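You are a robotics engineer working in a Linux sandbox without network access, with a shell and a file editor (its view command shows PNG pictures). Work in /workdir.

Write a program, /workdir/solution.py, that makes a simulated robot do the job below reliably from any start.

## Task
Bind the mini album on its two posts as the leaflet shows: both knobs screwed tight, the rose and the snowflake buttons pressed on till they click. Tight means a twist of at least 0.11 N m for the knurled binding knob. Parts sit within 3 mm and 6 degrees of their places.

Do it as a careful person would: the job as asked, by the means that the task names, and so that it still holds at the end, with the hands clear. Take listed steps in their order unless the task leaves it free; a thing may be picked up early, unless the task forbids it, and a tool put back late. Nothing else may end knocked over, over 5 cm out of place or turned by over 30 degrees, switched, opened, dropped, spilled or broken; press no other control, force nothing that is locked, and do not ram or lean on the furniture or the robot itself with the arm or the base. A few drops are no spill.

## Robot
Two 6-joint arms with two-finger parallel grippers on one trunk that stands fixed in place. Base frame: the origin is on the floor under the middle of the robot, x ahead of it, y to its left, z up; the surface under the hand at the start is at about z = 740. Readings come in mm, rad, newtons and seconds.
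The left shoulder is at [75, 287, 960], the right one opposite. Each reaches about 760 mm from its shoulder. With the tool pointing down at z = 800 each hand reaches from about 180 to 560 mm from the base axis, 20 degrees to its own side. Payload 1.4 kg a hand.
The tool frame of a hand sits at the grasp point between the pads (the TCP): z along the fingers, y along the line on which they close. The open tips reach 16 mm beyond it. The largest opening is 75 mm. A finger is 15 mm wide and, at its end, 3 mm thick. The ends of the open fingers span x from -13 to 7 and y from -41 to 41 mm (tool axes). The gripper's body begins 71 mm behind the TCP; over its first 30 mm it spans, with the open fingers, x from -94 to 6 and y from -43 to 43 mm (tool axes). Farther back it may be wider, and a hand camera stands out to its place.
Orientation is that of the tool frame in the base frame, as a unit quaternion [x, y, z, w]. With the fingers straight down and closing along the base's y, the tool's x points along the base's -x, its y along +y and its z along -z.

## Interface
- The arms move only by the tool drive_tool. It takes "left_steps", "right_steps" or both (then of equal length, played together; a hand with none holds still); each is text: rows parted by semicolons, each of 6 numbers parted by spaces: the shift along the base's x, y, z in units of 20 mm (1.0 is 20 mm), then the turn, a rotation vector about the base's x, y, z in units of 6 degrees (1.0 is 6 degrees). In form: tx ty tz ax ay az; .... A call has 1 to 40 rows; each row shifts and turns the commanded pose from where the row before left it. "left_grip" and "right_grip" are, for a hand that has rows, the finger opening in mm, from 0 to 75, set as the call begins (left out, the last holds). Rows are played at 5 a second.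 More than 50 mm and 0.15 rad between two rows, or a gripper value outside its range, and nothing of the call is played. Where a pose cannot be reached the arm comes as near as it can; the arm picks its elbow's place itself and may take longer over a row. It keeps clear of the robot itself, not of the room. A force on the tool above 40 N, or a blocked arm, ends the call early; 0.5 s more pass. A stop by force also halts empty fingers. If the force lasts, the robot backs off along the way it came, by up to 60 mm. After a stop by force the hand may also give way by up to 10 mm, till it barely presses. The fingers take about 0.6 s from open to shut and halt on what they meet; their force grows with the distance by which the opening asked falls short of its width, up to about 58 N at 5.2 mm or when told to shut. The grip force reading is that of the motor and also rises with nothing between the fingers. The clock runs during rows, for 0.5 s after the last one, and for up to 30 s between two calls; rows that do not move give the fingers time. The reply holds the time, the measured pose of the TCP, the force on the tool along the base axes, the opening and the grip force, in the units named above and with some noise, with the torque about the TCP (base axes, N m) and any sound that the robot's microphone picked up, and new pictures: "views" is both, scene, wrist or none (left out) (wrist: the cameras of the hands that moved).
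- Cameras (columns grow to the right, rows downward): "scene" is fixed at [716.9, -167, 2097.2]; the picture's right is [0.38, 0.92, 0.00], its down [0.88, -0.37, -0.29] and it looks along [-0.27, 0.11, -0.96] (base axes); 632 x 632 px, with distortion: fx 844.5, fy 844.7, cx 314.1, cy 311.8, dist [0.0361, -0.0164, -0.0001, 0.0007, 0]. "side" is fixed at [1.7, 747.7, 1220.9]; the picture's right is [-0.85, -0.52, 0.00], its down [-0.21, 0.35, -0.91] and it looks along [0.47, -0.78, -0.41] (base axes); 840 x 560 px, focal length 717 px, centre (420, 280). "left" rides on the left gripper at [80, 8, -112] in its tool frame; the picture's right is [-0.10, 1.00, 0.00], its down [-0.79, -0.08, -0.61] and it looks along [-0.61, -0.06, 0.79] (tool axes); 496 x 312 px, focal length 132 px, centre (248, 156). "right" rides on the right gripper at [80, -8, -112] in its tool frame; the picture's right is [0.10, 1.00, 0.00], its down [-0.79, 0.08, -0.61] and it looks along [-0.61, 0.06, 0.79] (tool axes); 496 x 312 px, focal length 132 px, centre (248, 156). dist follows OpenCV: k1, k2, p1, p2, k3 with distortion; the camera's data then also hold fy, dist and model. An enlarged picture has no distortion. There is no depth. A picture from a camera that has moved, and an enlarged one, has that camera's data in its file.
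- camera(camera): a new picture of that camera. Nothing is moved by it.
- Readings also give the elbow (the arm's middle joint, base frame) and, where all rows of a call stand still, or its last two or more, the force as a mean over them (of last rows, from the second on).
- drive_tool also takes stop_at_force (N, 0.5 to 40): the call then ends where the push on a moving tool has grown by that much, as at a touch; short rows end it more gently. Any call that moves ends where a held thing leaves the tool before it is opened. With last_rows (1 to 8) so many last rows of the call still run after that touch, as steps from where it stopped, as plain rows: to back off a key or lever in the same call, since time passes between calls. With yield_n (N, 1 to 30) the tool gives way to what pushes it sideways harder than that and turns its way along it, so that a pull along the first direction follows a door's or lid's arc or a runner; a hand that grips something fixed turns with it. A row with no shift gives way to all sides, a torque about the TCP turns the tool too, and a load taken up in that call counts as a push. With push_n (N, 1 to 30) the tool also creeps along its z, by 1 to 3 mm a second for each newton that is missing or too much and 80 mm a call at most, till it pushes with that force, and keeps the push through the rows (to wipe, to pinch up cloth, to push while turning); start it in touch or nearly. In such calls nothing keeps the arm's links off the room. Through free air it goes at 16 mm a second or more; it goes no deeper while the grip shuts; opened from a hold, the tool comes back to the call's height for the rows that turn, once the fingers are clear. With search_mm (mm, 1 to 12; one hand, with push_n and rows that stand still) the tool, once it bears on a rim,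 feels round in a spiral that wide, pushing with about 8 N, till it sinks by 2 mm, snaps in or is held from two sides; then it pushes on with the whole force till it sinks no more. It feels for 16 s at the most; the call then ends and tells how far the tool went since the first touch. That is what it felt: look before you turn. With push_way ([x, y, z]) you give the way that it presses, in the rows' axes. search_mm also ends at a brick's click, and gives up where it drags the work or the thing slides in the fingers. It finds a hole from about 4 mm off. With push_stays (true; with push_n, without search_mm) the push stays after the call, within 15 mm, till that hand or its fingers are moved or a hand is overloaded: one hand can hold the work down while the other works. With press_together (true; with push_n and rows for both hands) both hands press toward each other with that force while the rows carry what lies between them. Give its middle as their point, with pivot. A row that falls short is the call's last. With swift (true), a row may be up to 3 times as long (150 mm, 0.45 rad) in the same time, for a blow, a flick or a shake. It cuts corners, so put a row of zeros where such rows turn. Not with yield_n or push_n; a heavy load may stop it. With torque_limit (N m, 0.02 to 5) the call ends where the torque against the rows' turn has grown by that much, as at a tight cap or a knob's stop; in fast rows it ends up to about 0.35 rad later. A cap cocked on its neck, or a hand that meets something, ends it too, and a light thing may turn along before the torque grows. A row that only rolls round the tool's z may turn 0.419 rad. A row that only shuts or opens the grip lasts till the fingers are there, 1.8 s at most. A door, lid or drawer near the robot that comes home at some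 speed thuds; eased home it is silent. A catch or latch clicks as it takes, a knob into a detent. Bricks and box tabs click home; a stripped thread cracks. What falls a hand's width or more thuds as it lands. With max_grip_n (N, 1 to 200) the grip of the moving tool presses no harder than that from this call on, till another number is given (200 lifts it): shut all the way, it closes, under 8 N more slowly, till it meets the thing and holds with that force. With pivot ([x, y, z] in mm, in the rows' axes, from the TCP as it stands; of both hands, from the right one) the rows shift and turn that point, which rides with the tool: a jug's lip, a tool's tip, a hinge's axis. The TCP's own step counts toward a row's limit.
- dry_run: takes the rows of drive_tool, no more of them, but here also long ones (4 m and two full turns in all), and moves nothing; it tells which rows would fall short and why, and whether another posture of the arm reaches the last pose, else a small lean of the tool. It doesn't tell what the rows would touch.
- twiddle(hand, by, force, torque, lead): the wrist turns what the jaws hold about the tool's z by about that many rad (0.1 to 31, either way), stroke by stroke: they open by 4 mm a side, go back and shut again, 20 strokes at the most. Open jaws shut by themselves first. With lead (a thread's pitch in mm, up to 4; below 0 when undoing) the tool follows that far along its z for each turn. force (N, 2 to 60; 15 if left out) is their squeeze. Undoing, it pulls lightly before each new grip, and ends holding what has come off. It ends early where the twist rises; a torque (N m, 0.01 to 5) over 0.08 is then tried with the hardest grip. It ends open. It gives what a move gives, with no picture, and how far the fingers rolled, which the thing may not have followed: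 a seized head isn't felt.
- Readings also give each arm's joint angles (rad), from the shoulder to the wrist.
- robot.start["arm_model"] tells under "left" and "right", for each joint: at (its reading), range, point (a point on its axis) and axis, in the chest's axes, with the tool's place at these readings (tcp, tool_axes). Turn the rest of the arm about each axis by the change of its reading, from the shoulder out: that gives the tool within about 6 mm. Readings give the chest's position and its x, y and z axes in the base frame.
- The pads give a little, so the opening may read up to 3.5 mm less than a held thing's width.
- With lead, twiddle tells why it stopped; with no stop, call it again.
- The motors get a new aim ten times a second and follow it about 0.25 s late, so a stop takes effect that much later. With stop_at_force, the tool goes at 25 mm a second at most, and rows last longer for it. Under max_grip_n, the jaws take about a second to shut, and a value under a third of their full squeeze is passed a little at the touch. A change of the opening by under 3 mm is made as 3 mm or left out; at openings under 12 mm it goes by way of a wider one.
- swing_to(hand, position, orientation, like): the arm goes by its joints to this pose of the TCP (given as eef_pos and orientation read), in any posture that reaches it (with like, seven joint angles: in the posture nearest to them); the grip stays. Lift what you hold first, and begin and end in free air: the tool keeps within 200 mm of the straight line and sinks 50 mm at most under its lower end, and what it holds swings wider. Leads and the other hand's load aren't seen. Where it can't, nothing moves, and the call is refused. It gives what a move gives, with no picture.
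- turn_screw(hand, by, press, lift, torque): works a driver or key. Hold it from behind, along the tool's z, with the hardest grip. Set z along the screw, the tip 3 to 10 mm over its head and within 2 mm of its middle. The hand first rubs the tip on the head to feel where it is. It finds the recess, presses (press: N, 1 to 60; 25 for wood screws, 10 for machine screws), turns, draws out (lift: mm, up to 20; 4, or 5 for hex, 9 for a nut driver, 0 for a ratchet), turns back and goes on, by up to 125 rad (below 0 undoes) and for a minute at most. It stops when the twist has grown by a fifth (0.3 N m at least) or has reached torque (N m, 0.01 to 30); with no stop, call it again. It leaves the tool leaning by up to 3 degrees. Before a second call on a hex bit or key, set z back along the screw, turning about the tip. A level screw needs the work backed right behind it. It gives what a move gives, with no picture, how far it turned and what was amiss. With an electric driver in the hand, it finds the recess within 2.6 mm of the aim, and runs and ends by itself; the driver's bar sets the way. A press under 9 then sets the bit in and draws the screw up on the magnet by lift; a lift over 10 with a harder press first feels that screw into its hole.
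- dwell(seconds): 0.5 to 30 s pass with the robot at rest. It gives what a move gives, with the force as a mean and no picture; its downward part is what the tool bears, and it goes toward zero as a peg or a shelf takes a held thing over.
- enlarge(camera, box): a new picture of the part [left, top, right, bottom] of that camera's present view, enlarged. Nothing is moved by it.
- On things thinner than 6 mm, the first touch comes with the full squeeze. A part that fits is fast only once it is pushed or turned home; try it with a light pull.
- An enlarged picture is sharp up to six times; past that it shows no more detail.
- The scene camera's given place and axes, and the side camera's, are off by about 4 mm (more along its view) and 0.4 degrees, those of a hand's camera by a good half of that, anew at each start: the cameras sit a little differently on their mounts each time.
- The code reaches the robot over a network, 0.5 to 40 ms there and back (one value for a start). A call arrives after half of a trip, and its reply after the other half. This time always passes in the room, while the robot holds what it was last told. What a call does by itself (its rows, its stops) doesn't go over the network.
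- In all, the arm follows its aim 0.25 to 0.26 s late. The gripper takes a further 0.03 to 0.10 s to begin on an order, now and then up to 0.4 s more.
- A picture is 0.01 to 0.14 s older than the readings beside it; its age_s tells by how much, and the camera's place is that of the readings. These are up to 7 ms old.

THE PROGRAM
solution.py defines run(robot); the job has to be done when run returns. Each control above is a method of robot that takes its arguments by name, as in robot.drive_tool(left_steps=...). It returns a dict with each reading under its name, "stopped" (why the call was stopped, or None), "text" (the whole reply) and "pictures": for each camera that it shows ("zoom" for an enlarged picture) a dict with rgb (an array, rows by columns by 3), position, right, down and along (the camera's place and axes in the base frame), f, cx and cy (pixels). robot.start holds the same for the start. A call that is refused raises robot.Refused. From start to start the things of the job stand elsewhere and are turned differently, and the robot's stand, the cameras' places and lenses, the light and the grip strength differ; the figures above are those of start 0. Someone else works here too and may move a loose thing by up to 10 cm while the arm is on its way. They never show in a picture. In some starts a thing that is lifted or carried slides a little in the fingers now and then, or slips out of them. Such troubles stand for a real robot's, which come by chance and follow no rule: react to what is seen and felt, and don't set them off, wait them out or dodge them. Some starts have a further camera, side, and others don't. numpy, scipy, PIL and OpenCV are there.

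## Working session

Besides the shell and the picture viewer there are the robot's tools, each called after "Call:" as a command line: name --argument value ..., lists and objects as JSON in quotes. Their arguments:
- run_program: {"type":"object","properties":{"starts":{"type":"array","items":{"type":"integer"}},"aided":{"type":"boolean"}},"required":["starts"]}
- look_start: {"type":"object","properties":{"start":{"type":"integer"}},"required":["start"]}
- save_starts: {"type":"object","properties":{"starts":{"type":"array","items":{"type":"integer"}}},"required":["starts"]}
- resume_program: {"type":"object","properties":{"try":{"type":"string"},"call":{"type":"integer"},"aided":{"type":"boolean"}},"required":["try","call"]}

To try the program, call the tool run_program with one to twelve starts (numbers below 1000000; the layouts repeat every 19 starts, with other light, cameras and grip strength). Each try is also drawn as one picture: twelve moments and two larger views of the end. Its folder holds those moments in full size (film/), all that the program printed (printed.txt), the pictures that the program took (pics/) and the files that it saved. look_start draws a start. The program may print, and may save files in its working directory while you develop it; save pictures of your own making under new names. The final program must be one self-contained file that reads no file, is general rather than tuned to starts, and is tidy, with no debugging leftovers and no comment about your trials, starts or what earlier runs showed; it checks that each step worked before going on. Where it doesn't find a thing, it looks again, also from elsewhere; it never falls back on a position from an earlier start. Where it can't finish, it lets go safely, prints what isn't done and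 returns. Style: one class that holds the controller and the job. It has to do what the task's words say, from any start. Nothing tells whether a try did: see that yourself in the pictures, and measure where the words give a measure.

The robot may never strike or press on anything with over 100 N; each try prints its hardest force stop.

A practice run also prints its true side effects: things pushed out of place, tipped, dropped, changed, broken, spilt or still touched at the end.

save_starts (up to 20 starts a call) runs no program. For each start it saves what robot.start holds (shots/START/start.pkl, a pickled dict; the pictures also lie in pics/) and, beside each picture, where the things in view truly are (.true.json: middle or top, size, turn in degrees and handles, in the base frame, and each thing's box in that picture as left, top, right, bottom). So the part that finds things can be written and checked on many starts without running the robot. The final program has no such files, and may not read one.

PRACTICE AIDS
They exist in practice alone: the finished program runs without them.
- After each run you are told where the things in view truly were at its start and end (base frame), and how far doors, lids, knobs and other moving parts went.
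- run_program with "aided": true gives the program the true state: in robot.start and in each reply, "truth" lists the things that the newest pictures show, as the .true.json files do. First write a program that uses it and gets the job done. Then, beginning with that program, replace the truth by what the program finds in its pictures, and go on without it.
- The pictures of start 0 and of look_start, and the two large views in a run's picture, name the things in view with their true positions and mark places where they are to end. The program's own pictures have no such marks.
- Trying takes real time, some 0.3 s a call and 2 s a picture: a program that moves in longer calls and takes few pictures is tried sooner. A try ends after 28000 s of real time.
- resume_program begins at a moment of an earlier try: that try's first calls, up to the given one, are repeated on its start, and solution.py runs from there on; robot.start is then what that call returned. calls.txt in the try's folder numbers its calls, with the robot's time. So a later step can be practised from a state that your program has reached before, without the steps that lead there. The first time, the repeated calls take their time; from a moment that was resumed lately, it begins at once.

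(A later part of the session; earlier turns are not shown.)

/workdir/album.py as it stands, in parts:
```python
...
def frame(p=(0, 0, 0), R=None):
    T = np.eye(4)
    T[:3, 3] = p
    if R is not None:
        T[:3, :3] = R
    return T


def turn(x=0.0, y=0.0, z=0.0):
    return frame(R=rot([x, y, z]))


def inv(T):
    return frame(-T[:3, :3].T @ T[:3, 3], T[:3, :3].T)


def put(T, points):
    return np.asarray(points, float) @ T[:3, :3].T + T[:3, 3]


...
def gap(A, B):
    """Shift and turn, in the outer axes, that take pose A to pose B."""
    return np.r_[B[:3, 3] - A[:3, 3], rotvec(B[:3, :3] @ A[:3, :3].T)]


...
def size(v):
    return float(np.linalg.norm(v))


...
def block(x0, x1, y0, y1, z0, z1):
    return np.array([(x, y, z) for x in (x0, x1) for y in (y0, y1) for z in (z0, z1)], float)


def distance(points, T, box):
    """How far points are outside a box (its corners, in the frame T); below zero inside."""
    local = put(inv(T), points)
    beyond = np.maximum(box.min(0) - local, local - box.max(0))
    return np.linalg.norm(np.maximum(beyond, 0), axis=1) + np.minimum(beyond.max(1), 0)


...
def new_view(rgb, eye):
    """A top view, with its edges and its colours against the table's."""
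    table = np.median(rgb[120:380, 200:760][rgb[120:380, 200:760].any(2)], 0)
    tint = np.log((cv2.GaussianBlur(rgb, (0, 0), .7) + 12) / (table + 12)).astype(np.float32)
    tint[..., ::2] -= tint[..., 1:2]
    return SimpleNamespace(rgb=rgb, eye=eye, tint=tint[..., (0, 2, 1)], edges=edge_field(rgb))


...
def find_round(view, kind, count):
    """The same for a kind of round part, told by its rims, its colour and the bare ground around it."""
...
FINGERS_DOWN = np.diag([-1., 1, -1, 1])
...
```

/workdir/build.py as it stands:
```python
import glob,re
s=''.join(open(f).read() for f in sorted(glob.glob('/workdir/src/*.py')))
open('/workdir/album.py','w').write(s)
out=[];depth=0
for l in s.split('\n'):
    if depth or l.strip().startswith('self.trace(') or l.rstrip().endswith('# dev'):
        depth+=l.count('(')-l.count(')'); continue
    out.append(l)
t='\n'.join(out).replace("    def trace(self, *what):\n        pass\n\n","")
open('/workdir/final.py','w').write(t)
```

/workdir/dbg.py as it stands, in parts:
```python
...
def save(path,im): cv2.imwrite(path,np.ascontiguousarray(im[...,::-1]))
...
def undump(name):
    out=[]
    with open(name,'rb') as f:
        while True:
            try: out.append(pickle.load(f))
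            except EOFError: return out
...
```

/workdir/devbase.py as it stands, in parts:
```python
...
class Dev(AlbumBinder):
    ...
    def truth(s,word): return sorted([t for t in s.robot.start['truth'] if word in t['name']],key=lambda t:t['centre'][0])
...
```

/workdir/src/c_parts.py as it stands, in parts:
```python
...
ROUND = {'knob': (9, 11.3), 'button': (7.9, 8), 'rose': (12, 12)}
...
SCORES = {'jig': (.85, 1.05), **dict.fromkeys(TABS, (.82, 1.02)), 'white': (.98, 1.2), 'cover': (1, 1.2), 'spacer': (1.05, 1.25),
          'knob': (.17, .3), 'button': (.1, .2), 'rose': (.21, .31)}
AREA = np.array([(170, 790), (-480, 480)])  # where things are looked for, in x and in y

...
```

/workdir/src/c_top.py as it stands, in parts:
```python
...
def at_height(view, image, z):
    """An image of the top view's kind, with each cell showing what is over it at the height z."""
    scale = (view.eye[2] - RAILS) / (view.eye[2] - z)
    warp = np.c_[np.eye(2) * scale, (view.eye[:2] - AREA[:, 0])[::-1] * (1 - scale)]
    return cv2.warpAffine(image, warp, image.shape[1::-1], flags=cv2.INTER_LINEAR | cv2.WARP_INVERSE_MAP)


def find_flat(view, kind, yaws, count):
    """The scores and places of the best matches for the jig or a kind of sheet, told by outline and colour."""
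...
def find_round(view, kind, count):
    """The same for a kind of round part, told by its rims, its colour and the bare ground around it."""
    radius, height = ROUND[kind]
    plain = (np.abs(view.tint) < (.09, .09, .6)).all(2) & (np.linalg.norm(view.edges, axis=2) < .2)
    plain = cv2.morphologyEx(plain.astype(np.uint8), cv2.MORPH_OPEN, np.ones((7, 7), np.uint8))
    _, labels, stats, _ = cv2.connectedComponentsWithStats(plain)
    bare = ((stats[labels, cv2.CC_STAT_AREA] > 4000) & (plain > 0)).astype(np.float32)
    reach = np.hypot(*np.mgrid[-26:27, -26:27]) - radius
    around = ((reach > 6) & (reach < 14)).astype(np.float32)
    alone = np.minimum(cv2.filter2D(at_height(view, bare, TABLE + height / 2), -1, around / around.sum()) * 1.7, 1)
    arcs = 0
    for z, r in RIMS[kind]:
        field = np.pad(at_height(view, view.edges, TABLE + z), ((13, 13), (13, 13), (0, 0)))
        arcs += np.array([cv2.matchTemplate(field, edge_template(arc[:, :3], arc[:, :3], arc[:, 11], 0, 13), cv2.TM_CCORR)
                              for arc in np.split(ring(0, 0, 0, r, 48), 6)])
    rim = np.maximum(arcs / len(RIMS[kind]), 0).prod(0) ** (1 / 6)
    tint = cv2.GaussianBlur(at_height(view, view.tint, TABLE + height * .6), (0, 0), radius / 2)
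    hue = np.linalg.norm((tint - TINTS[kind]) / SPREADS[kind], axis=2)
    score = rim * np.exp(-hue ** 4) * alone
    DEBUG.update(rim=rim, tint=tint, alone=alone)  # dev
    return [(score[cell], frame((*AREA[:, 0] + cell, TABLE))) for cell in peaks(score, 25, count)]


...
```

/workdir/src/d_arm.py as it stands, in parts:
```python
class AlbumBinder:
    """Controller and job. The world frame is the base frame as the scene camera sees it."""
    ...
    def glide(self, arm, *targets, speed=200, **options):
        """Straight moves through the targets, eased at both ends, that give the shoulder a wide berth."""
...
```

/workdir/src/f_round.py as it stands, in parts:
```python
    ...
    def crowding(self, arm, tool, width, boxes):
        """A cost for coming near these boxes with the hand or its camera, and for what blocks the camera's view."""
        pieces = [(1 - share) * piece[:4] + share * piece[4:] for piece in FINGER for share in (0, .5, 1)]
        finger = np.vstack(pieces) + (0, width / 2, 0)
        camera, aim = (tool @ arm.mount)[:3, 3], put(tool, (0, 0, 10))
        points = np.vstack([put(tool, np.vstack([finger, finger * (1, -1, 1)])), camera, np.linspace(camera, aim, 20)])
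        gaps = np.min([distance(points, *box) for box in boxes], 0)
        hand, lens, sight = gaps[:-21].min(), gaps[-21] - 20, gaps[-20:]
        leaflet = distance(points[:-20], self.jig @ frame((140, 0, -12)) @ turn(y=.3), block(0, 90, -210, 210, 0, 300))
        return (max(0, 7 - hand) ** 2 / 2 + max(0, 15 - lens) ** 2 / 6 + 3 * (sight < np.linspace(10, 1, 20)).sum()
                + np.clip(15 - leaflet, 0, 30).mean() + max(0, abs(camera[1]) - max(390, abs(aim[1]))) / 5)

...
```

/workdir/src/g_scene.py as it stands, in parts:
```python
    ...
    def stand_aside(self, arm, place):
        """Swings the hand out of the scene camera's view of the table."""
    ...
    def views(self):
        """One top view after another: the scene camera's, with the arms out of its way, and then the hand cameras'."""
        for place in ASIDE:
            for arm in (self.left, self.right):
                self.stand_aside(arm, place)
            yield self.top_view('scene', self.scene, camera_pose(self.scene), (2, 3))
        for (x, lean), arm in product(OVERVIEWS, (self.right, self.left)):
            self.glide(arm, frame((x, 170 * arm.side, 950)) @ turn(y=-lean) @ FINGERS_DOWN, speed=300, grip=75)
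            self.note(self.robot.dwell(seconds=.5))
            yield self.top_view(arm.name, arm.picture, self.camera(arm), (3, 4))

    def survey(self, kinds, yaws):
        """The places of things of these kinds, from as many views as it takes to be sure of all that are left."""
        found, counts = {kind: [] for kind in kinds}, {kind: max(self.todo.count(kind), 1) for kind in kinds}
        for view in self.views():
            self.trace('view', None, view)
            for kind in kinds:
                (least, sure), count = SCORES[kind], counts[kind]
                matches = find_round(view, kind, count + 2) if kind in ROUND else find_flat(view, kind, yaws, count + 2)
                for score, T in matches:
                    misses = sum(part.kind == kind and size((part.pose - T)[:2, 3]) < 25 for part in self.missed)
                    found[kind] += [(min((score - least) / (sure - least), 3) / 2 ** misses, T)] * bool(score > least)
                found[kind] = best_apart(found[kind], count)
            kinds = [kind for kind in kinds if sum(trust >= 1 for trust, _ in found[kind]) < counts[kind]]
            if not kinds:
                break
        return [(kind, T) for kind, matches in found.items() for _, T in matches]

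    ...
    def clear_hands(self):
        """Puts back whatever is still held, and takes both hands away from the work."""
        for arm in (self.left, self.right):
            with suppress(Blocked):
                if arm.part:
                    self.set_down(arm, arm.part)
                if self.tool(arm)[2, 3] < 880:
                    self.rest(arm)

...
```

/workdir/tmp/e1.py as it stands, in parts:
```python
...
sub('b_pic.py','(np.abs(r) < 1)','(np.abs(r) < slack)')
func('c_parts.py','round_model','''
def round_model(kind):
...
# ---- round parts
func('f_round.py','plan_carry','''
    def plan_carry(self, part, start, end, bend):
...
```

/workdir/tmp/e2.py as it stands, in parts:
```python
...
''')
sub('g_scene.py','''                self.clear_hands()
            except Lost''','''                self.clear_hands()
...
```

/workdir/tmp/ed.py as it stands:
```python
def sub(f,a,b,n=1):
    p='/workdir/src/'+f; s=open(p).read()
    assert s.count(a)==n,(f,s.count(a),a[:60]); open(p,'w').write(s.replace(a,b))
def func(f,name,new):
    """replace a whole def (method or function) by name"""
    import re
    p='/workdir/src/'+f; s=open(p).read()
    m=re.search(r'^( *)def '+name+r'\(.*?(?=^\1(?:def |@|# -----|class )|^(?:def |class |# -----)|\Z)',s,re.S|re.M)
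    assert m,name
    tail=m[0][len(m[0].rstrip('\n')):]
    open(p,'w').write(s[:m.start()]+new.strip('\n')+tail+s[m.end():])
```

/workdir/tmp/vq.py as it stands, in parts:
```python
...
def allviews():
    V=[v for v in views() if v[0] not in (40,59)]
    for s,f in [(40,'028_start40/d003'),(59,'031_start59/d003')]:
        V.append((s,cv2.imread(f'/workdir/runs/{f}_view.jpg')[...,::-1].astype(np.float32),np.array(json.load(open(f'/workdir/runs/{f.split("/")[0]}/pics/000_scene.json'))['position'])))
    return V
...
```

```bash
cd /workdir && cat > tmp/sdips.py <<'E'
import re,glob,sys
for run in sys.argv[1:]:
  for f in sorted(glob.glob(f'/workdir/runs/{run}_start*/log.txt')):
    out=[];cur=None
    for l in open(f):
        if l.startswith('====='):
            k=l.split()[1]
            if k in('knob','END'): break
        if l.startswith('   plan'): cur=[k[:2],re.search(r'leans=\[(.*?)\]',l)[1].split(),re.search(r'bends=\[(.*?)\]',l)[1].split()[1],0,'']; out.append(cur)
        if cur and re.match(r'\[\d+\] \w+ (left|right)',l): cur[4]=l.split()[2][0]
        if l.startswith('   dip'): cur[3]+=1
    print(f.split('/')[-2][9:],*['%s%s%s/%s:%d'%(c[0],c[4].upper(),c[1][0],c[1][1],c[3]) for c in out])
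E
python tmp/sdips.py 031 028; grep -v "^   aim" runs/031_start70/log.txt | awk '/===== spacer/{n++} n==2' | grep -E "dip|deeper|held|jig|plan|shut" | head -48 | cut -c1-130
```

```text
58 puR35/24:1 spR20/20:0 spR25/20:0
59
61 puL20/0:1 spR20/0:2 teL20/0:1 spR20/0:1 whL20/0:2 spR20/0:1 reL20/0:1 spR20/0:5 grL20/0:1 spR20/0:1 coL20/0:1
62 puL20/0:1 spR20/0:1 teL20/0:2 spR20/0:2 whL20/0:1 spR20/0:2 reL20/0:2 spR20/0:1 grL20/0:1 spR20/0:1 coL20/0:2
66 puL20/0:1 spR25/0:2 teL20/0:1 spR25/0:1 whL20/0:1 spR25/0:2 reL20/0:1 spR25/0:1 grL20/0:1 spR25/0:2 coL20/0:1
68 puL30/8:1 spR25/0:1 teL30/8:2 spR25/0:1 whL30/6:2 spR25/0:1 reL30/8:3 spR25/0:2 grL30/8:1 spR25/0:2 coL30/8:4 coL35/6:7
69 puL20/0:1 spR20/0:3 teL20/0:1 spR20/0:1 whL20/0:1 spR20/0:5 reL20/0:1 spR20/0:2 grL20/0:1 spR20/0:5 coL20/0:1
70 puL20/0:3 spR25/12:0 spR30/8:5 teL20/0:1 spR25/12:9 whL20/0:3 spR25/12:11 reL20/0:1 spR25/12:1 grL20/0:1 spR25/12:4 coL20/0:1
72 puL20/0:1 spR25/12:0 spR30/8:0 spR20/16:1 teL20/0:1 spR25/12:0 spR30/8:6 whL20/0:1 spR25/12:1 reL20/0:1 spR25/12:2 grL20/0:1 spR25/12:9 coL20/0:2
73 puL25/0:1 spR20/0:2 teL25/0:2 spR20/0:1 whL25/0:1 spR20/0:2 reL25/0:5 spR20/0:1 grL25/0:2 spR20/0:1 coL25/0:1
74 puL25/0:1 spR25/16:1 teL25/0:1 spR25/16:4 whL20/0:1 spR25/16:1 reL20/16:1 spR25/16:1 grL25/0:1 spR30/12:4 coL25/0:2
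75 puL20/0:1 spR20/3:1 teL20/0:1 spR25/0:2 whL20/0:1 spR25/0:4 reL20/0:1 spR25/0:1 grL20/0:1 spR25/0:2 coL20/0:1
38 puL30./8.:1 spR25./3.:2 teL30./8.:3 spR25./3.:2 whL35./6.:2 spR25./3.:2 reL30./8.:0 reL30./8.:2 spR25./3.:2 grL30./8.:4 spR25./3.:1 coL30./8.:1
39 puR35./24.:0 puR35./24.:0 puR35./24.:0 puR35./24.:0 puR35./24.:0 puR35./20.:0 puR35./20.:0 puR30./20.:0 puR30./20.:0 puR30./20.:0
40 puL25./0.:1 spR25./16.:0 spR25./16.:0 spR25./16.:0 spR25./16.:0 spR25./16.:0 spR25./16.:0 spR25./16.:0 spR25./16.:0 spR25./16.:0 spR25./16.:0
41 puL20./0.:1 spR20./0.:4 teL20./0.:1 spR20./0.:1 whL20./0.:1 spR20./0.:2 reL20./0.:1 spR20./0.:2 grL20./0.:1 spR20./0.:2 coL20./0.:2
44 puL30./3.:1 spR20./0.:1 teL30./3.:3 spR20./0.:1 whL30./3.:1 spR20./0.:4 reL30./6.:1 spR20./0.:3 grL30./3.:1 spR20./0.:2 coL30./3.:1
45 puL25./12.:1 spR25./16.:0 spR25./16.:2 teL25./12.:1 spR25./16.:6 whL30./6.:2 spR25./16.:2 reL25./12.:2 spR25./16.:1 grL30./8.:1 spR25./12.:1 coL30./8.:1
46 puL20./0.:1 spR25./3.:2 teL20./0.:1 spR25./3.:2 whL20./0.:1 spR25./3.:1 reL20./0.:1 spR25./3.:1 grL20./0.:1 spR25./3.:1 coL20./0.:1
48 puL25./8.:1 spR20./0.:2 teL25./6.:4 spR20./0.:4 whL30./3.:2 spR20./0.:2 reL25./8.:2 spR20./0.:2 grL25./8.:1 spR20./0.:1 coL30./3.:2
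52 puL30./3.:1 spR20./0.:5 teL30./0.:2 spR20./0.:1 whL30./0.:5 spR20./0.:1 reL20./16.:2 spR20./0.:1 grL30./3.:1 spR20./0.:2 coL30./3.:1
55 puL25./0.:1 spR25./16.:1 teL20./0.:2 spR25./16.:4 whL20./0.:1 spR25./16.:5 reL20./12.:14 spR25./16.:1 grL25./0.:6 spR30./12.:2 coL25./0.:2
   plan leans=[25 12] cost=3.5 bends=[1.36 1.1 ] relay=0
   shut miss=[ 4.52  0.8   3.05  0.24 -0.79  0.05] w=-1.28
[47] held right 0.97 69 [ 0.25  0.06 -1.23 -0.26 -0.    0.6 ]
[48] held right 0.97 70 [-0.01 -0.   -0.02  0.02 -0.   -0.03]
[49] jig right 0.90 68 [ 0.02  0.3  -0.28 -0.54  0.23  0.17]
   dip miss=[ 0.15  0.24 -0.    0.04 -0.04  0.14] at=[ 0.07 -0.54] z=-0.89
[50] held right 0.98 66 [ 0.02  0.01  0.   -0.02 -0.   -0.12]
[51] jig right 0.89 68 [-0.1  -0.41 -0.63 -0.52  0.3   0.09]
   dip miss=[-0.21  0.02 -0.    0.13  0.13 -0.31] at=[0.68 0.65] z=-0.1
[52] held right 0.97 65 [-0.01  0.   -0.01 -0.12 -0.   -0.12]
[53] jig right 0.90 68 [-0.38  0.06 -0.61 -0.45  0.38  0.14]
   dip miss=[ 0.09  0.08 -0.   -0.02 -0.11 -0.28] at=[-0.15  0.74] z=-0.09
[54] held right 0.98 70 [ 0.03 -0.01 -0.02 -0.21 -0.   -0.17]
[55] jig right 0.90 68 [ 0.06  0.08  0.02 -0.44  0.16  0.13]
   dip miss=[ 0.52 -0.15 -0.    0.63 -0.11  0.12] at=[-0.63  0.74] z=-1.31
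[56] held right 0.99 65 [-0.    0.01 -0.01  0.59 -0.   -0.1 ]
[57] jig right 0.89 68 [-0.25 -0.06 -0.51 -0.43  0.27  0.06]
   dip miss=[ 0.38 -0.44 -0.   -0.   -0.25 -0.16] at=[-0.66  1.08] z=0.05
[58] held right 1.00 66 [-0.01  0.02  0.   -0.05 -0.   -0.07]
[59] jig right 0.89 67 [ 0.06 -0.09 -0.17 -0.4   0.16 -0.  ]
   dip miss=[-0.26  0.36 -0.    0.35  0.28 -0.03] at=[ 0.33 -0.15] z=0.13
[60] held right 0.98 66 [ 0.05 -0.   -0.02  0.34 -0.    0.03]
[61] jig right 0.91 67 [ 0.72 -0.32  0.34 -0.32  0.11  0.08]
   dip miss=[-0.25 -0.42 -0.   -0.05 -0.68 -0.09] at=[0.16 0.92] z=-0.29
[62] held right 0.98 67 [-0.04 -0.   -0.03 -0.03 -0.    0.01]
[63] jig right 0.90 70 [ 0.03  0.03  0.34 -0.36  0.07  0.06]
   dip miss=[-0.28  0.09 -0.   -0.2  -0.48 -0.25] at=[ 0.4 -0.5] z=-0.54
[64] held right 0.98 69 [ 0.04 -0.01 -0.02 -0.08 -0.   -0.04]
[65] jig right 0.90 68 [ 0.1  -0.43 -0.27 -0.36  0.09  0.02]
   dip miss=[ 0.11  0.46 -0.    0.5  -0.41 -0.14] at=[-0.52 -0.97] z=-2.39
   deeper offset=[-0.53  0.61 -8.95] z=-8.95
   deeper offset=[ 0.15  0.33 -9.32] z=-9.32
   plan leans=[20  0] cost=0.0 bends=[2.05 1.14] relay=0
   shut miss=[ 0.22  0.64 -1.49 -0.08 -0.09  0.31] w=-1.2
[68] held left 0.77 90 [-0.02  0.5   0.39  0.08 -0.53  0.13]
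[69] held left 0.86 118 [-0.01 -0.    0.02  0.    0.05 -0.02]
[70] jig left 0.90 67 [-0.23 -0.01 -0.29  0.32  0.72 -0.24]
   dip miss=[ 0.16 -0.15  0.   -0.15 -0.13 -0.03] at=[-0.03 -0.3 ] z=-1.23
[71] held left 0.86 114 [0.01 0.02 0.   0.05 0.04 0.02]
[72] jig left 0.90 67 [-0.15  0.08 -0.84  0.33  0.73 -0.2 ]
   dip miss=[-0.17  0.14  0.    0.14 -0.56 -0.  ] at=[ 0.4  -0.29] z=-1.36
[73] held left 0.87 116 [-0.    0.02  0.    0.05  0.02  0.01]
[74] jig left 0.90 68 [-0.17 -0.15 -0.53  0.37  0.67 -0.1 ]
   dip miss=[ 0.56 -0.2   0.   -0.59 -0.55  0.1 ] at=[-0.79  0.61] z=-4.82
   deeper offset=[ -0.91   0.55 -13.55] z=-13.55
   deeper offset=[ -1.07   0.37 -18.85] z=-18.85
   deeper offset=[  0.49  -0.74 -27.44] z=-27.44
```

```bash
cat /tmp/bash_jobs.1000/c06695fbb810/stdout /tmp/bash_jobs.1000/c06695fbb810/stderr
```

```text
== jig
   107:0,0+,1,1,1,1,1 115:1,1,0+,0+,0+,1,1 122:1,1,1,1,1,0+,1 143:1,1,1,1,1,1,1 152:0+,1,1,1,1,1,1 164:1,1,1,1,1,1,1 136:1,1,1,1,1,1,1
   false
   err [ 7. 12. 16.]
== spacer
   107:0,0,5,5,5,3,2+ 115:5,5,5,1,5,5,3+ 122:5,5,5,5,5,1+,2 143:0,4+,5,5,4+,1,0+ 152:0,1,5,2+,4+,4,3+ 164:1+++,3++,5,5,5,3,3 136:5,5,5,5,5,2,2
   false
   err [ 8. 15. 23.]
== white
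   107:0,0,0+,0+,1,0,0 115:1,1,1,1,1,0+,0+ 122:1,1,1,1,1,0,0 143:0,0,1,0+,0+,0,0 152:0,0,1,1,0+,0,0 164:0,0,1,0,0+,0,0 136:1,1,1,0+,1,0,0
   false
   err [ 6. 10. 12.]
== cover
   107:0,0,1,1,1,0,0 115:1,1,1,0+,0,1,1 122:1,1,1,1,1,0,0 143:0+,1,1,1,1,1,0+ 152:0,1,1,1,1,1,0 164:1,0,1,1,1,0,0 136:1,1,1,1,1,0+,0
   false 143/5 1.23(1.2) e147@438,-100; 143/6 1.08(0.4) e143@427,-96; 107/6 1.01(0.1) e165@439,1; 122/2 1.01(0.1) e150@429,51; 122/1 1.01(0.0) e150@429,51; 122/0 1.01(0.0) e150@429,51;
   err [ 7. 13. 18.]
== red
   107:0,0,1,1,1,0+,1 115:1,1,1,1,1,1,1 122:1,1,1,1,0+,1,1 143:0+,0+,0+,0+,0+,1,0+ 152:0,1,1,1,0+,1,1 164:1,0,1,1,1,0+,1 136:1,1,1,1,0+,0+,1
   false
   err [ 6. 13. 21.]
== purple
   107:0,0,1,1,1,0,0 115:1,1,1,1,1,1,1 122:1,1,1,1,1,0,0 143:1,0+,1,1,0+,1,1 152:0,1,1,1,1,0,0 164:1,0,1,1,1,0,0 136:1,1,1,1,1,0,0
   false
   err [ 7. 12. 20.]
== teal
   107:0,0,1,1,1,1,1 115:1,1,1,0,0+,1,1 122:1,1,1,1,1,1,1 143:0+,1,1,1,0,1,1 152:0,1,1,1,1,1,1 164:1,0+,1,1,1,1,1 136:1,1,1,1,1,1,1
   false
   err [ 7. 13. 18.]
== green
   107:0,1,1,1,1,0,0 115:1,1,1,1,1,0+,0 122:1,1,1,1,1,0,0 143:0+,0,1,1,1,0,0 152:0,1,1,1,1,0,0 164:1,0,1,1,1,0,0 136:1,1,1,1,1,0,0
   false
   err [ 7. 13. 21.]
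== knob
   107:0,0,2,1,2,1,0 115:2,2,2,2,1,1,0+ 122:2,2,2,2,1,2,2 143:0,2,2,1,1+,1,1 152:0,0,2,2,2,0,0 164:0+,2,2,2,2,1,0 136:2,2,2,1,2,1,1
   false 122/4 0.30(1.0) e318@724,143; 136/4 0.28(0.9) e383@733,39; 107/3 0.27(0.8) e278@707,-92; 122/6 0.27(0.7) e245@682,73; 122/4 0.25(0.6) e248@696,76; 136/6 0.24(0.5) e304@689,-27;
   err [ 8. 15. 24.]
== button
   107:0,0,2,2,2,0,0 115:2,2,2,2,1+,1,0 122:2,2,2,2,2,0,0 143:0,2,2,2,1+,1,1 152:0,2,2,2,1,0+,0+ 164:0,1+,2,1,2,0,0 136:2,2,2,2,2,1,1
   false
   err [ 8. 12. 18.]
== rose
   107:0,0,1,1,1,0,0 115:1,1,1,1,1,0,0 122:1,1,1,1,1,0,0 143:0,1,1,1,1,0,0 152:0,0,0,0+,0,0,0 164:0,1,1,1,1,0,0 136:1,1,1,0,1,0,0
   false
   err [ 6. 10. 15.]
```

```bash
cd /workdir/tmp && cat > vi.py <<'E'
from vd import *
s=152; ims=[]
for i in (1,2,3,4):
    d=f'/workdir/runs/036_start{s}'; eye=undump(d+'/eyes.pkl')[i]; rgb=cv2.imread(d+f'/v{i}.png')[...,::-1].astype(np.float32)
    V=new_view(rgb,eye); r=find_round(V,'rose',2); print([(round(float(a),2),T[:2,3]) for a,T in r])
    c=np.array((405-170,-123+480)); w=DEBUG['rim'][c[0]-18:c[0]+18,c[1]-18:c[1]+18]; k=tuple(np.array(np.unravel_index(w.argmax(),w.shape))+c-18)
    print(i,k,DEBUG['rim'][k],DEBUG['alone'][k],DEBUG['tint'][k],np.median(rgb[120:380,200:760][rgb[120:380,200:760].any(2)],0))
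    ims.append(cv2.resize(np.hstack([rgb[c[0]-70:c[0]+70,c[1]-70:c[1]+70]]),None,fx=2,fy=2))
save('m.png',np.hstack(ims).astype(np.uint8))
E
python vi.py
```

```text
[(0.02, array([297., 161.])), (0.0, array([ 407., -110.]))]
1 (np.int64(243), np.int64(358)) 0.5222775 9.055398e-05 [ 0.04 -0.   -0.16] [139. 135. 120.]
[(0.17, array([ 411., -122.])), (0.06, array([297., 161.]))]
2 (np.int64(243), np.int64(358)) 0.5215854 0.27397558 [-0.   -0.04 -0.33] [178. 165. 152.]
[(0.29, array([ 408., -120.])), (0.02, array([306.,  74.]))]
3 (np.int64(239), np.int64(359)) 0.4385118 0.64191455 [ 0.01 -0.06 -0.27] [149. 151. 144.]
[(0.07, array([ 406., -107.])), (0.06, array([302., 229.]))]
4 (np.int64(236), np.int64(372)) 0.495739 0.1344621 [ 0.02 -0.03 -0.33] [141. 131. 116.]
```

View /workdir/tmp/m.png

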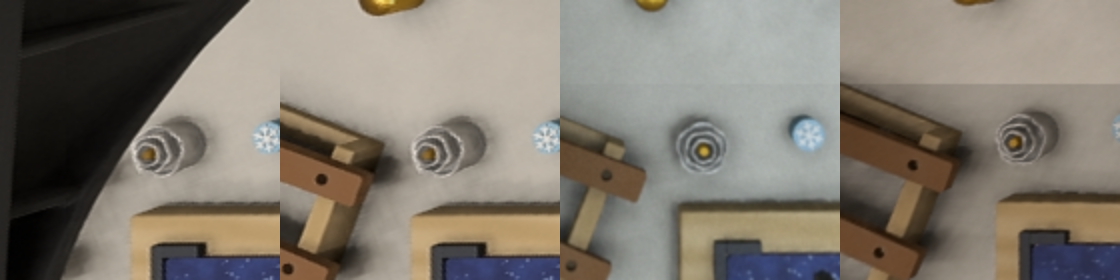

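```bash
cd /workdir && python - <<'E'
import sys; sys.path.insert(0,'/workdir/tmp')
from ed import *
sub('c_top.py','''    plain = (np.abs(view.tint) < (.09, .09, .6)).all(2) & (np.linalg.norm(view.edges, axis=2) < .2)
    plain = cv2.morphologyEx(plain.astype(np.uint8), cv2.MORPH_OPEN, np.ones((7, 7), np.uint8))
    _, labels, stats, _ = cv2.connectedComponentsWithStats(plain)
    bare = ((stats[labels, cv2.CC_STAT_AREA] > 4000) & (plain > 0)).astype(np.float32)
''','''    bare = np.float32((np.abs(view.tint) < (.09, .1, .7)).all(2) & (np.linalg.norm(view.edges, axis=2) < .3))
''')
sub('c_top.py',"(reach > 6) & (reach < 14)","(reach > 4) & (reach < 12)")
sub('c_top.py',"around.sum()) * 1.7, 1)","around.sum()) * 1.6, 1)")
sub('c_parts.py',"AREA = np.array","LEAFLET = frame((140, 0, -12)) @ turn(y=.3), block(0, 90, -210, 210, 0, 300)  # a box around it, in the jig's frame\nAREA = np.array")
sub('f_round.py',"distance(points[:-20], self.jig @ frame((140, 0, -12)) @ turn(y=.3), block(0, 90, -210, 210, 0, 300))","distance(put(inv(self.jig), points[:-20]), *LEAFLET)")
sub('g_scene.py','''                matches = find_round(view, kind, count + 2) if kind in ROUND else find_flat(view, kind, yaws, count + 2)
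                for score, T in matches:
                    misses = sum(part.kind == kind and size((part.pose - T)[:2, 3]) < 25 for part in self.missed)
                    found[kind] += [(min((score - least) / (sure - least), 3) / 2 ** misses, T)] * bool(score > least)
''','''                for score, T in find_round(view, kind, 12) if kind in ROUND else find_flat(view, kind, yaws, 8):
                    if score > least and not self.lookalike(kind, T, view.eye):
                        misses = sum(part.kind == kind and size((part.pose - T)[:2, 3]) < 25 for part in self.missed)
                        found[kind].append((min((score - least) / (sure - least), 3) / 2 ** misses, T))
''')
sub('g_scene.py','''    def survey(self''','''    def lookalike(self, kind, place, eye):
        """Whether a match is a picture on the leaflet, or a part of the album."""
        if self.jig is None:
            return False
        sight = put(inv(self.jig), np.linspace(place[:3, 3], eye, 100))
        on_album = (np.abs(sight[0, :2]) < (50, 80)).all() if kind in ROUND else kind == 'cover' and size(sight[0]) < 20
        return on_album or distance(sight, *LEAFLET).min() < -3

    def survey(self''')
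E
python build.py; cd tmp; cat > vj.py <<'E'
from vq import *
def one(v):
    s,i,rgb,eye=v; V=new_view(rgb,eye); tr=truth(s); out=[]; me=SimpleNamespace(jig=tr[0][1])
    for k in ROUND:
        for sc,P in find_round(V,k,12):
            if AlbumBinder.lookalike(me,k,P,eye) or sc<.05: continue
            e=min(size(gap(T,P)[:2]) for kk,T in tr if kk==k); lo,hi=SCORES[k]; c=(P[:2,3]-AREA[:,0])
            out.append((s,i,k,sc,(sc-lo)/(hi-lo),e,P[0,3],P[1,3],cv2.getRectSubPix(at_height(V,rgb,747),(72,72),(float(c[1]),float(c[0])))))
    return out
V=[(s,0,rgb,eye) for s,rgb,eye in allviews()]
for s in (107,115,122,143,152,164,136):
    d=f'/workdir/runs/036_start{s}'
    V+=[(s,i,cv2.imread(d+f'/v{i}.png')[...,::-1].astype(np.float32),e) for i,e in enumerate(undump(d+'/eyes.pkl'))]
with mp.Pool(2) as p: R=sum(p.map(one,V,1),[])
ims=[]
for k in ROUND:
    best={}
    for r in R:
        if r[2]==k and r[5]<26:
            key=min(((r[0],j) for j,(kk,T) in enumerate(truth(r[0])) if kk==k),key=lambda q:size(truth(r[0])[q[1]][1][:2,3]-r[6:8]))
            if key not in best or r[3]>best[key][3]: best[key]=r
    T=sorted(best.values(),key=lambda r:r[3])[:5]; F=sorted([r for r in R if r[2]==k and r[5]>=26],key=lambda r:-r[3])[:12]
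    print(k,len(best),'true',*['%d/%d %.2f;'%(r[0],r[1],r[3]) for r in T]); print('   false',*['%d/%d %.2f@%d,%d;'%(r[0],r[1],r[3],r[6],r[7]) for r in F])
    ims.append(np.hstack([r[-1] for r in T+F]+[T[0][-1]*0]*(12-len(F))))
save('m.png',np.vstack(ims).astype(np.uint8))
E
python vj.py
```

```text
knob 80 true 59/0 0.36; 59/0 0.37; 40/0 0.42; 29/0 0.44; 143/0 0.46;
   false 52/0 0.14@300,323; 39/0 0.13@397,315; 72/0 0.12@346,454; 122/6 0.11@726,305; 48/0 0.11@306,320; 58/0 0.10@387,368; 29/0 0.10@290,327; 62/0 0.09@291,412; 143/2 0.08@306,336; 143/3 0.07@303,321; 164/1 0.07@307,425; 33/0 0.07@299,308;
button 82 true 12/0 0.16; 40/0 0.21; 40/0 0.24; 59/0 0.30; 73/0 0.31;
   false 40/0 0.15@330,159; 61/0 0.14@367,193; 107/3 0.14@318,201; 143/3 0.13@360,102; 68/0 0.13@399,151; 107/2 0.12@324,211; 2/0 0.12@322,257; 9/0 0.10@366,258; 143/1 0.09@544,126; 136/4 0.08@755,212; 35/0 0.08@351,155; 38/0 0.08@343,171;
rose 41 true 72/0 0.41; 26/0 0.42; 52/0 0.42; 37/0 0.42; 24/0 0.42;
   false 9/0 0.28@651,276; 62/0 0.25@655,216; 44/0 0.25@650,112; 39/0 0.23@754,143; 68/0 0.23@728,197; 66/0 0.23@668,260; 75/0 0.23@750,314; 41/0 0.22@676,232; 20/0 0.20@768,148; 58/0 0.18@414,0; 58/0 0.18@651,-1; 46/0 0.16@274,162;
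```

View /workdir/tmp/m.png

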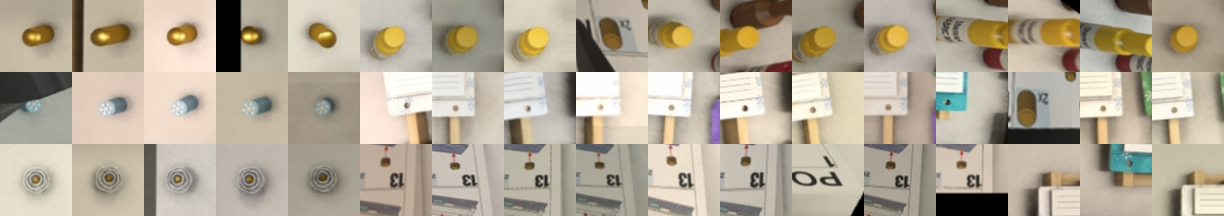

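```bash
cd /workdir && python - <<'E'
import sys; sys.path.insert(0,'/workdir/tmp')
from ed import *
sub('c_parts.py',"'button': (.1, .2), 'rose': (.21, .31)","'button': (.13, .22), 'rose': (.25, .34)")
sub('g_scene.py','''            for arm in (self.left, self.right):
                self.stand_aside(arm, place)
            yield''','''            for arm in (self.left, self.right):
                with suppress(Blocked):
                    self.stand_aside(arm, place)
            yield''')
sub('g_scene.py','''            self.glide(arm, frame((x, 170 * arm.side, 950)) @ turn(y=-lean) @ FINGERS_DOWN, speed=300, grip=75)
''','''            with suppress(Blocked):
                self.glide(arm, frame((x, 170 * arm.side, 950)) @ turn(y=-lean) @ FINGERS_DOWN, speed=300, grip=75)
''')
E
python build.py; cat > tmp/slips.py <<'E'
import re,glob,sys,numpy as np
for run in sys.argv[1:]:
  for f in sorted(glob.glob(f'/workdir/runs/{run}_start*/log.txt')):
    first=True; kind=None; out=[]
    for l in open(f):
        if l.startswith('====='): kind=l.split()[1]
        if l.startswith('   shut'): first=True
        if 'EVENT' in l and 'snap' not in l and 'reach' not in l: out.append(kind+':'+l.strip()[6:60])
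        if l.startswith('   lost'): out.append(kind+':lost')
        m=re.match(r'\[(\d+)\] (held|carried) \w+ (\S+) (\d+) \[(.*)\]',l)
        if m:
            v=np.array(m[5].split(),float)
            if np.abs(v[:3]).max()>(3 if first else 1) or np.abs(v[3:]).max()>(3 if first else 1.2) or float(m[3])<.6: out.append('%s[%s]%s %s%s'%(kind,m[1],'F'*first,m[3],v.round(1)))
            first=False
    print(f.split('/')[-2],*[o for i,o in enumerate(out) if o not in out[:i]][:7],sep=' | ')
E
python tmp/slips.py 028 031
```

```text
028_start38 | knob[99] 0.45[-0.1 -0.  -0.  -0.  -0.   0. ] | knob[101] 0.42[ 0.7  0.1  0.  -0.   0.  -0. ] | knob[109] 0.51[-0.1  0.   0.   0.   0.  -0. ] | rose[114]F 0.59[-2.8 -0.1 -0.   0.  -0.  -0. ] | rose[118] 0.81[ 1.   0.1  0.  -0.   0.   0. ] | button[151] 0.93[ 2.2 -0.   0.   0.  -0.   0. ]
028_start39
028_start40 | spacer:lost | spacer:t=338 thud None | spacer:t=392 thud, thud, thud, thud None
028_start41 | knob[86]F 0.57[-2.3 -0.   0.   0.  -0.   0. ] | knob[88] 0.56[ 0.   0.1  0.   0.  -0.  -0. ]
028_start44 | knob[91] 0.45[-0.3 -0.1  0.  -0.  -0.  -0. ] | knob:lost
028_start45 | knob[98] 0.53[ 0.1 -0.1 -0.  -0.  -0.   0. ] | knob[100] 0.53[-0.1  0.2 -0.  -0.  -0.  -0. ] | knob[106] 0.53[ 0.1  0.3  0.  -0.  -0.  -0. ] | knob[108] 0.50[-0.7 -0.3  0.  -0.  -0.  -0. ] | knob[114] 0.58[ 0.1 -0.1 -0.   0.  -0.  -0. ] | knob[118] 0.49[-0.2 -0.   0.  -0.  -0.   0. ] | knob[120] 0.50[-0.2  0.  -0.   0.  -0.   0. ]
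028_start46 | knob:lost
028_start48 | knob[107] 0.45[-0.1  0.1  0.  -0.  -0.   0. ] | knob[114] 0.45[-0.  0.  0. -0. -0. -0.]
028_start52 | knob[96] 0.56[-0.1  0.1  0.   0.  -0.   0. ] | knob[103] 0.54[-0.1  0.1  0.  -0.  -0.  -0. ] | knob[105] 0.54[-0.2 -0.   0.  -0.  -0.  -0. ] | button[137] 0.92[ 1.1 -0.   0.   0.   0.  -0. ]
028_start55 | knob:lost | knob:t=1267 None stopped in row 26 (right hand): the force  | knob:t=1273 None stopped in row 27 (left hand): the force o
031_start58
031_start59
031_start61 | knob[96] 0.59[-0.  0. -0. -0. -0.  0.]
031_start62
031_start66
031_start68
031_start69 | END:lost
031_start70 | purple[19] 0.63[-0.2  1.2 -1.5  0.3  1.3  0. ]
031_start72
031_start73
031_start74
031_start75
```

```bash
cd /workdir; ls; cat tmp/full_dev.py; python build.py; wc -l final.py album.py
```

```text
__pycache__
album.py
base.py
build.py
dbg.py
dev.py
devbase.py
final.py
kin.py
mont.py
pics
runs
shots
solution.py
src
start0
tmp
vis.py
import sys; sys.path.insert(0,'/workdir')
from devbase import *
cv2.setNumThreads(1)
def run(robot): guarded(Full(Counted(robot)).run)
  1612 final.py
  1648 album.py
  3260 total
```

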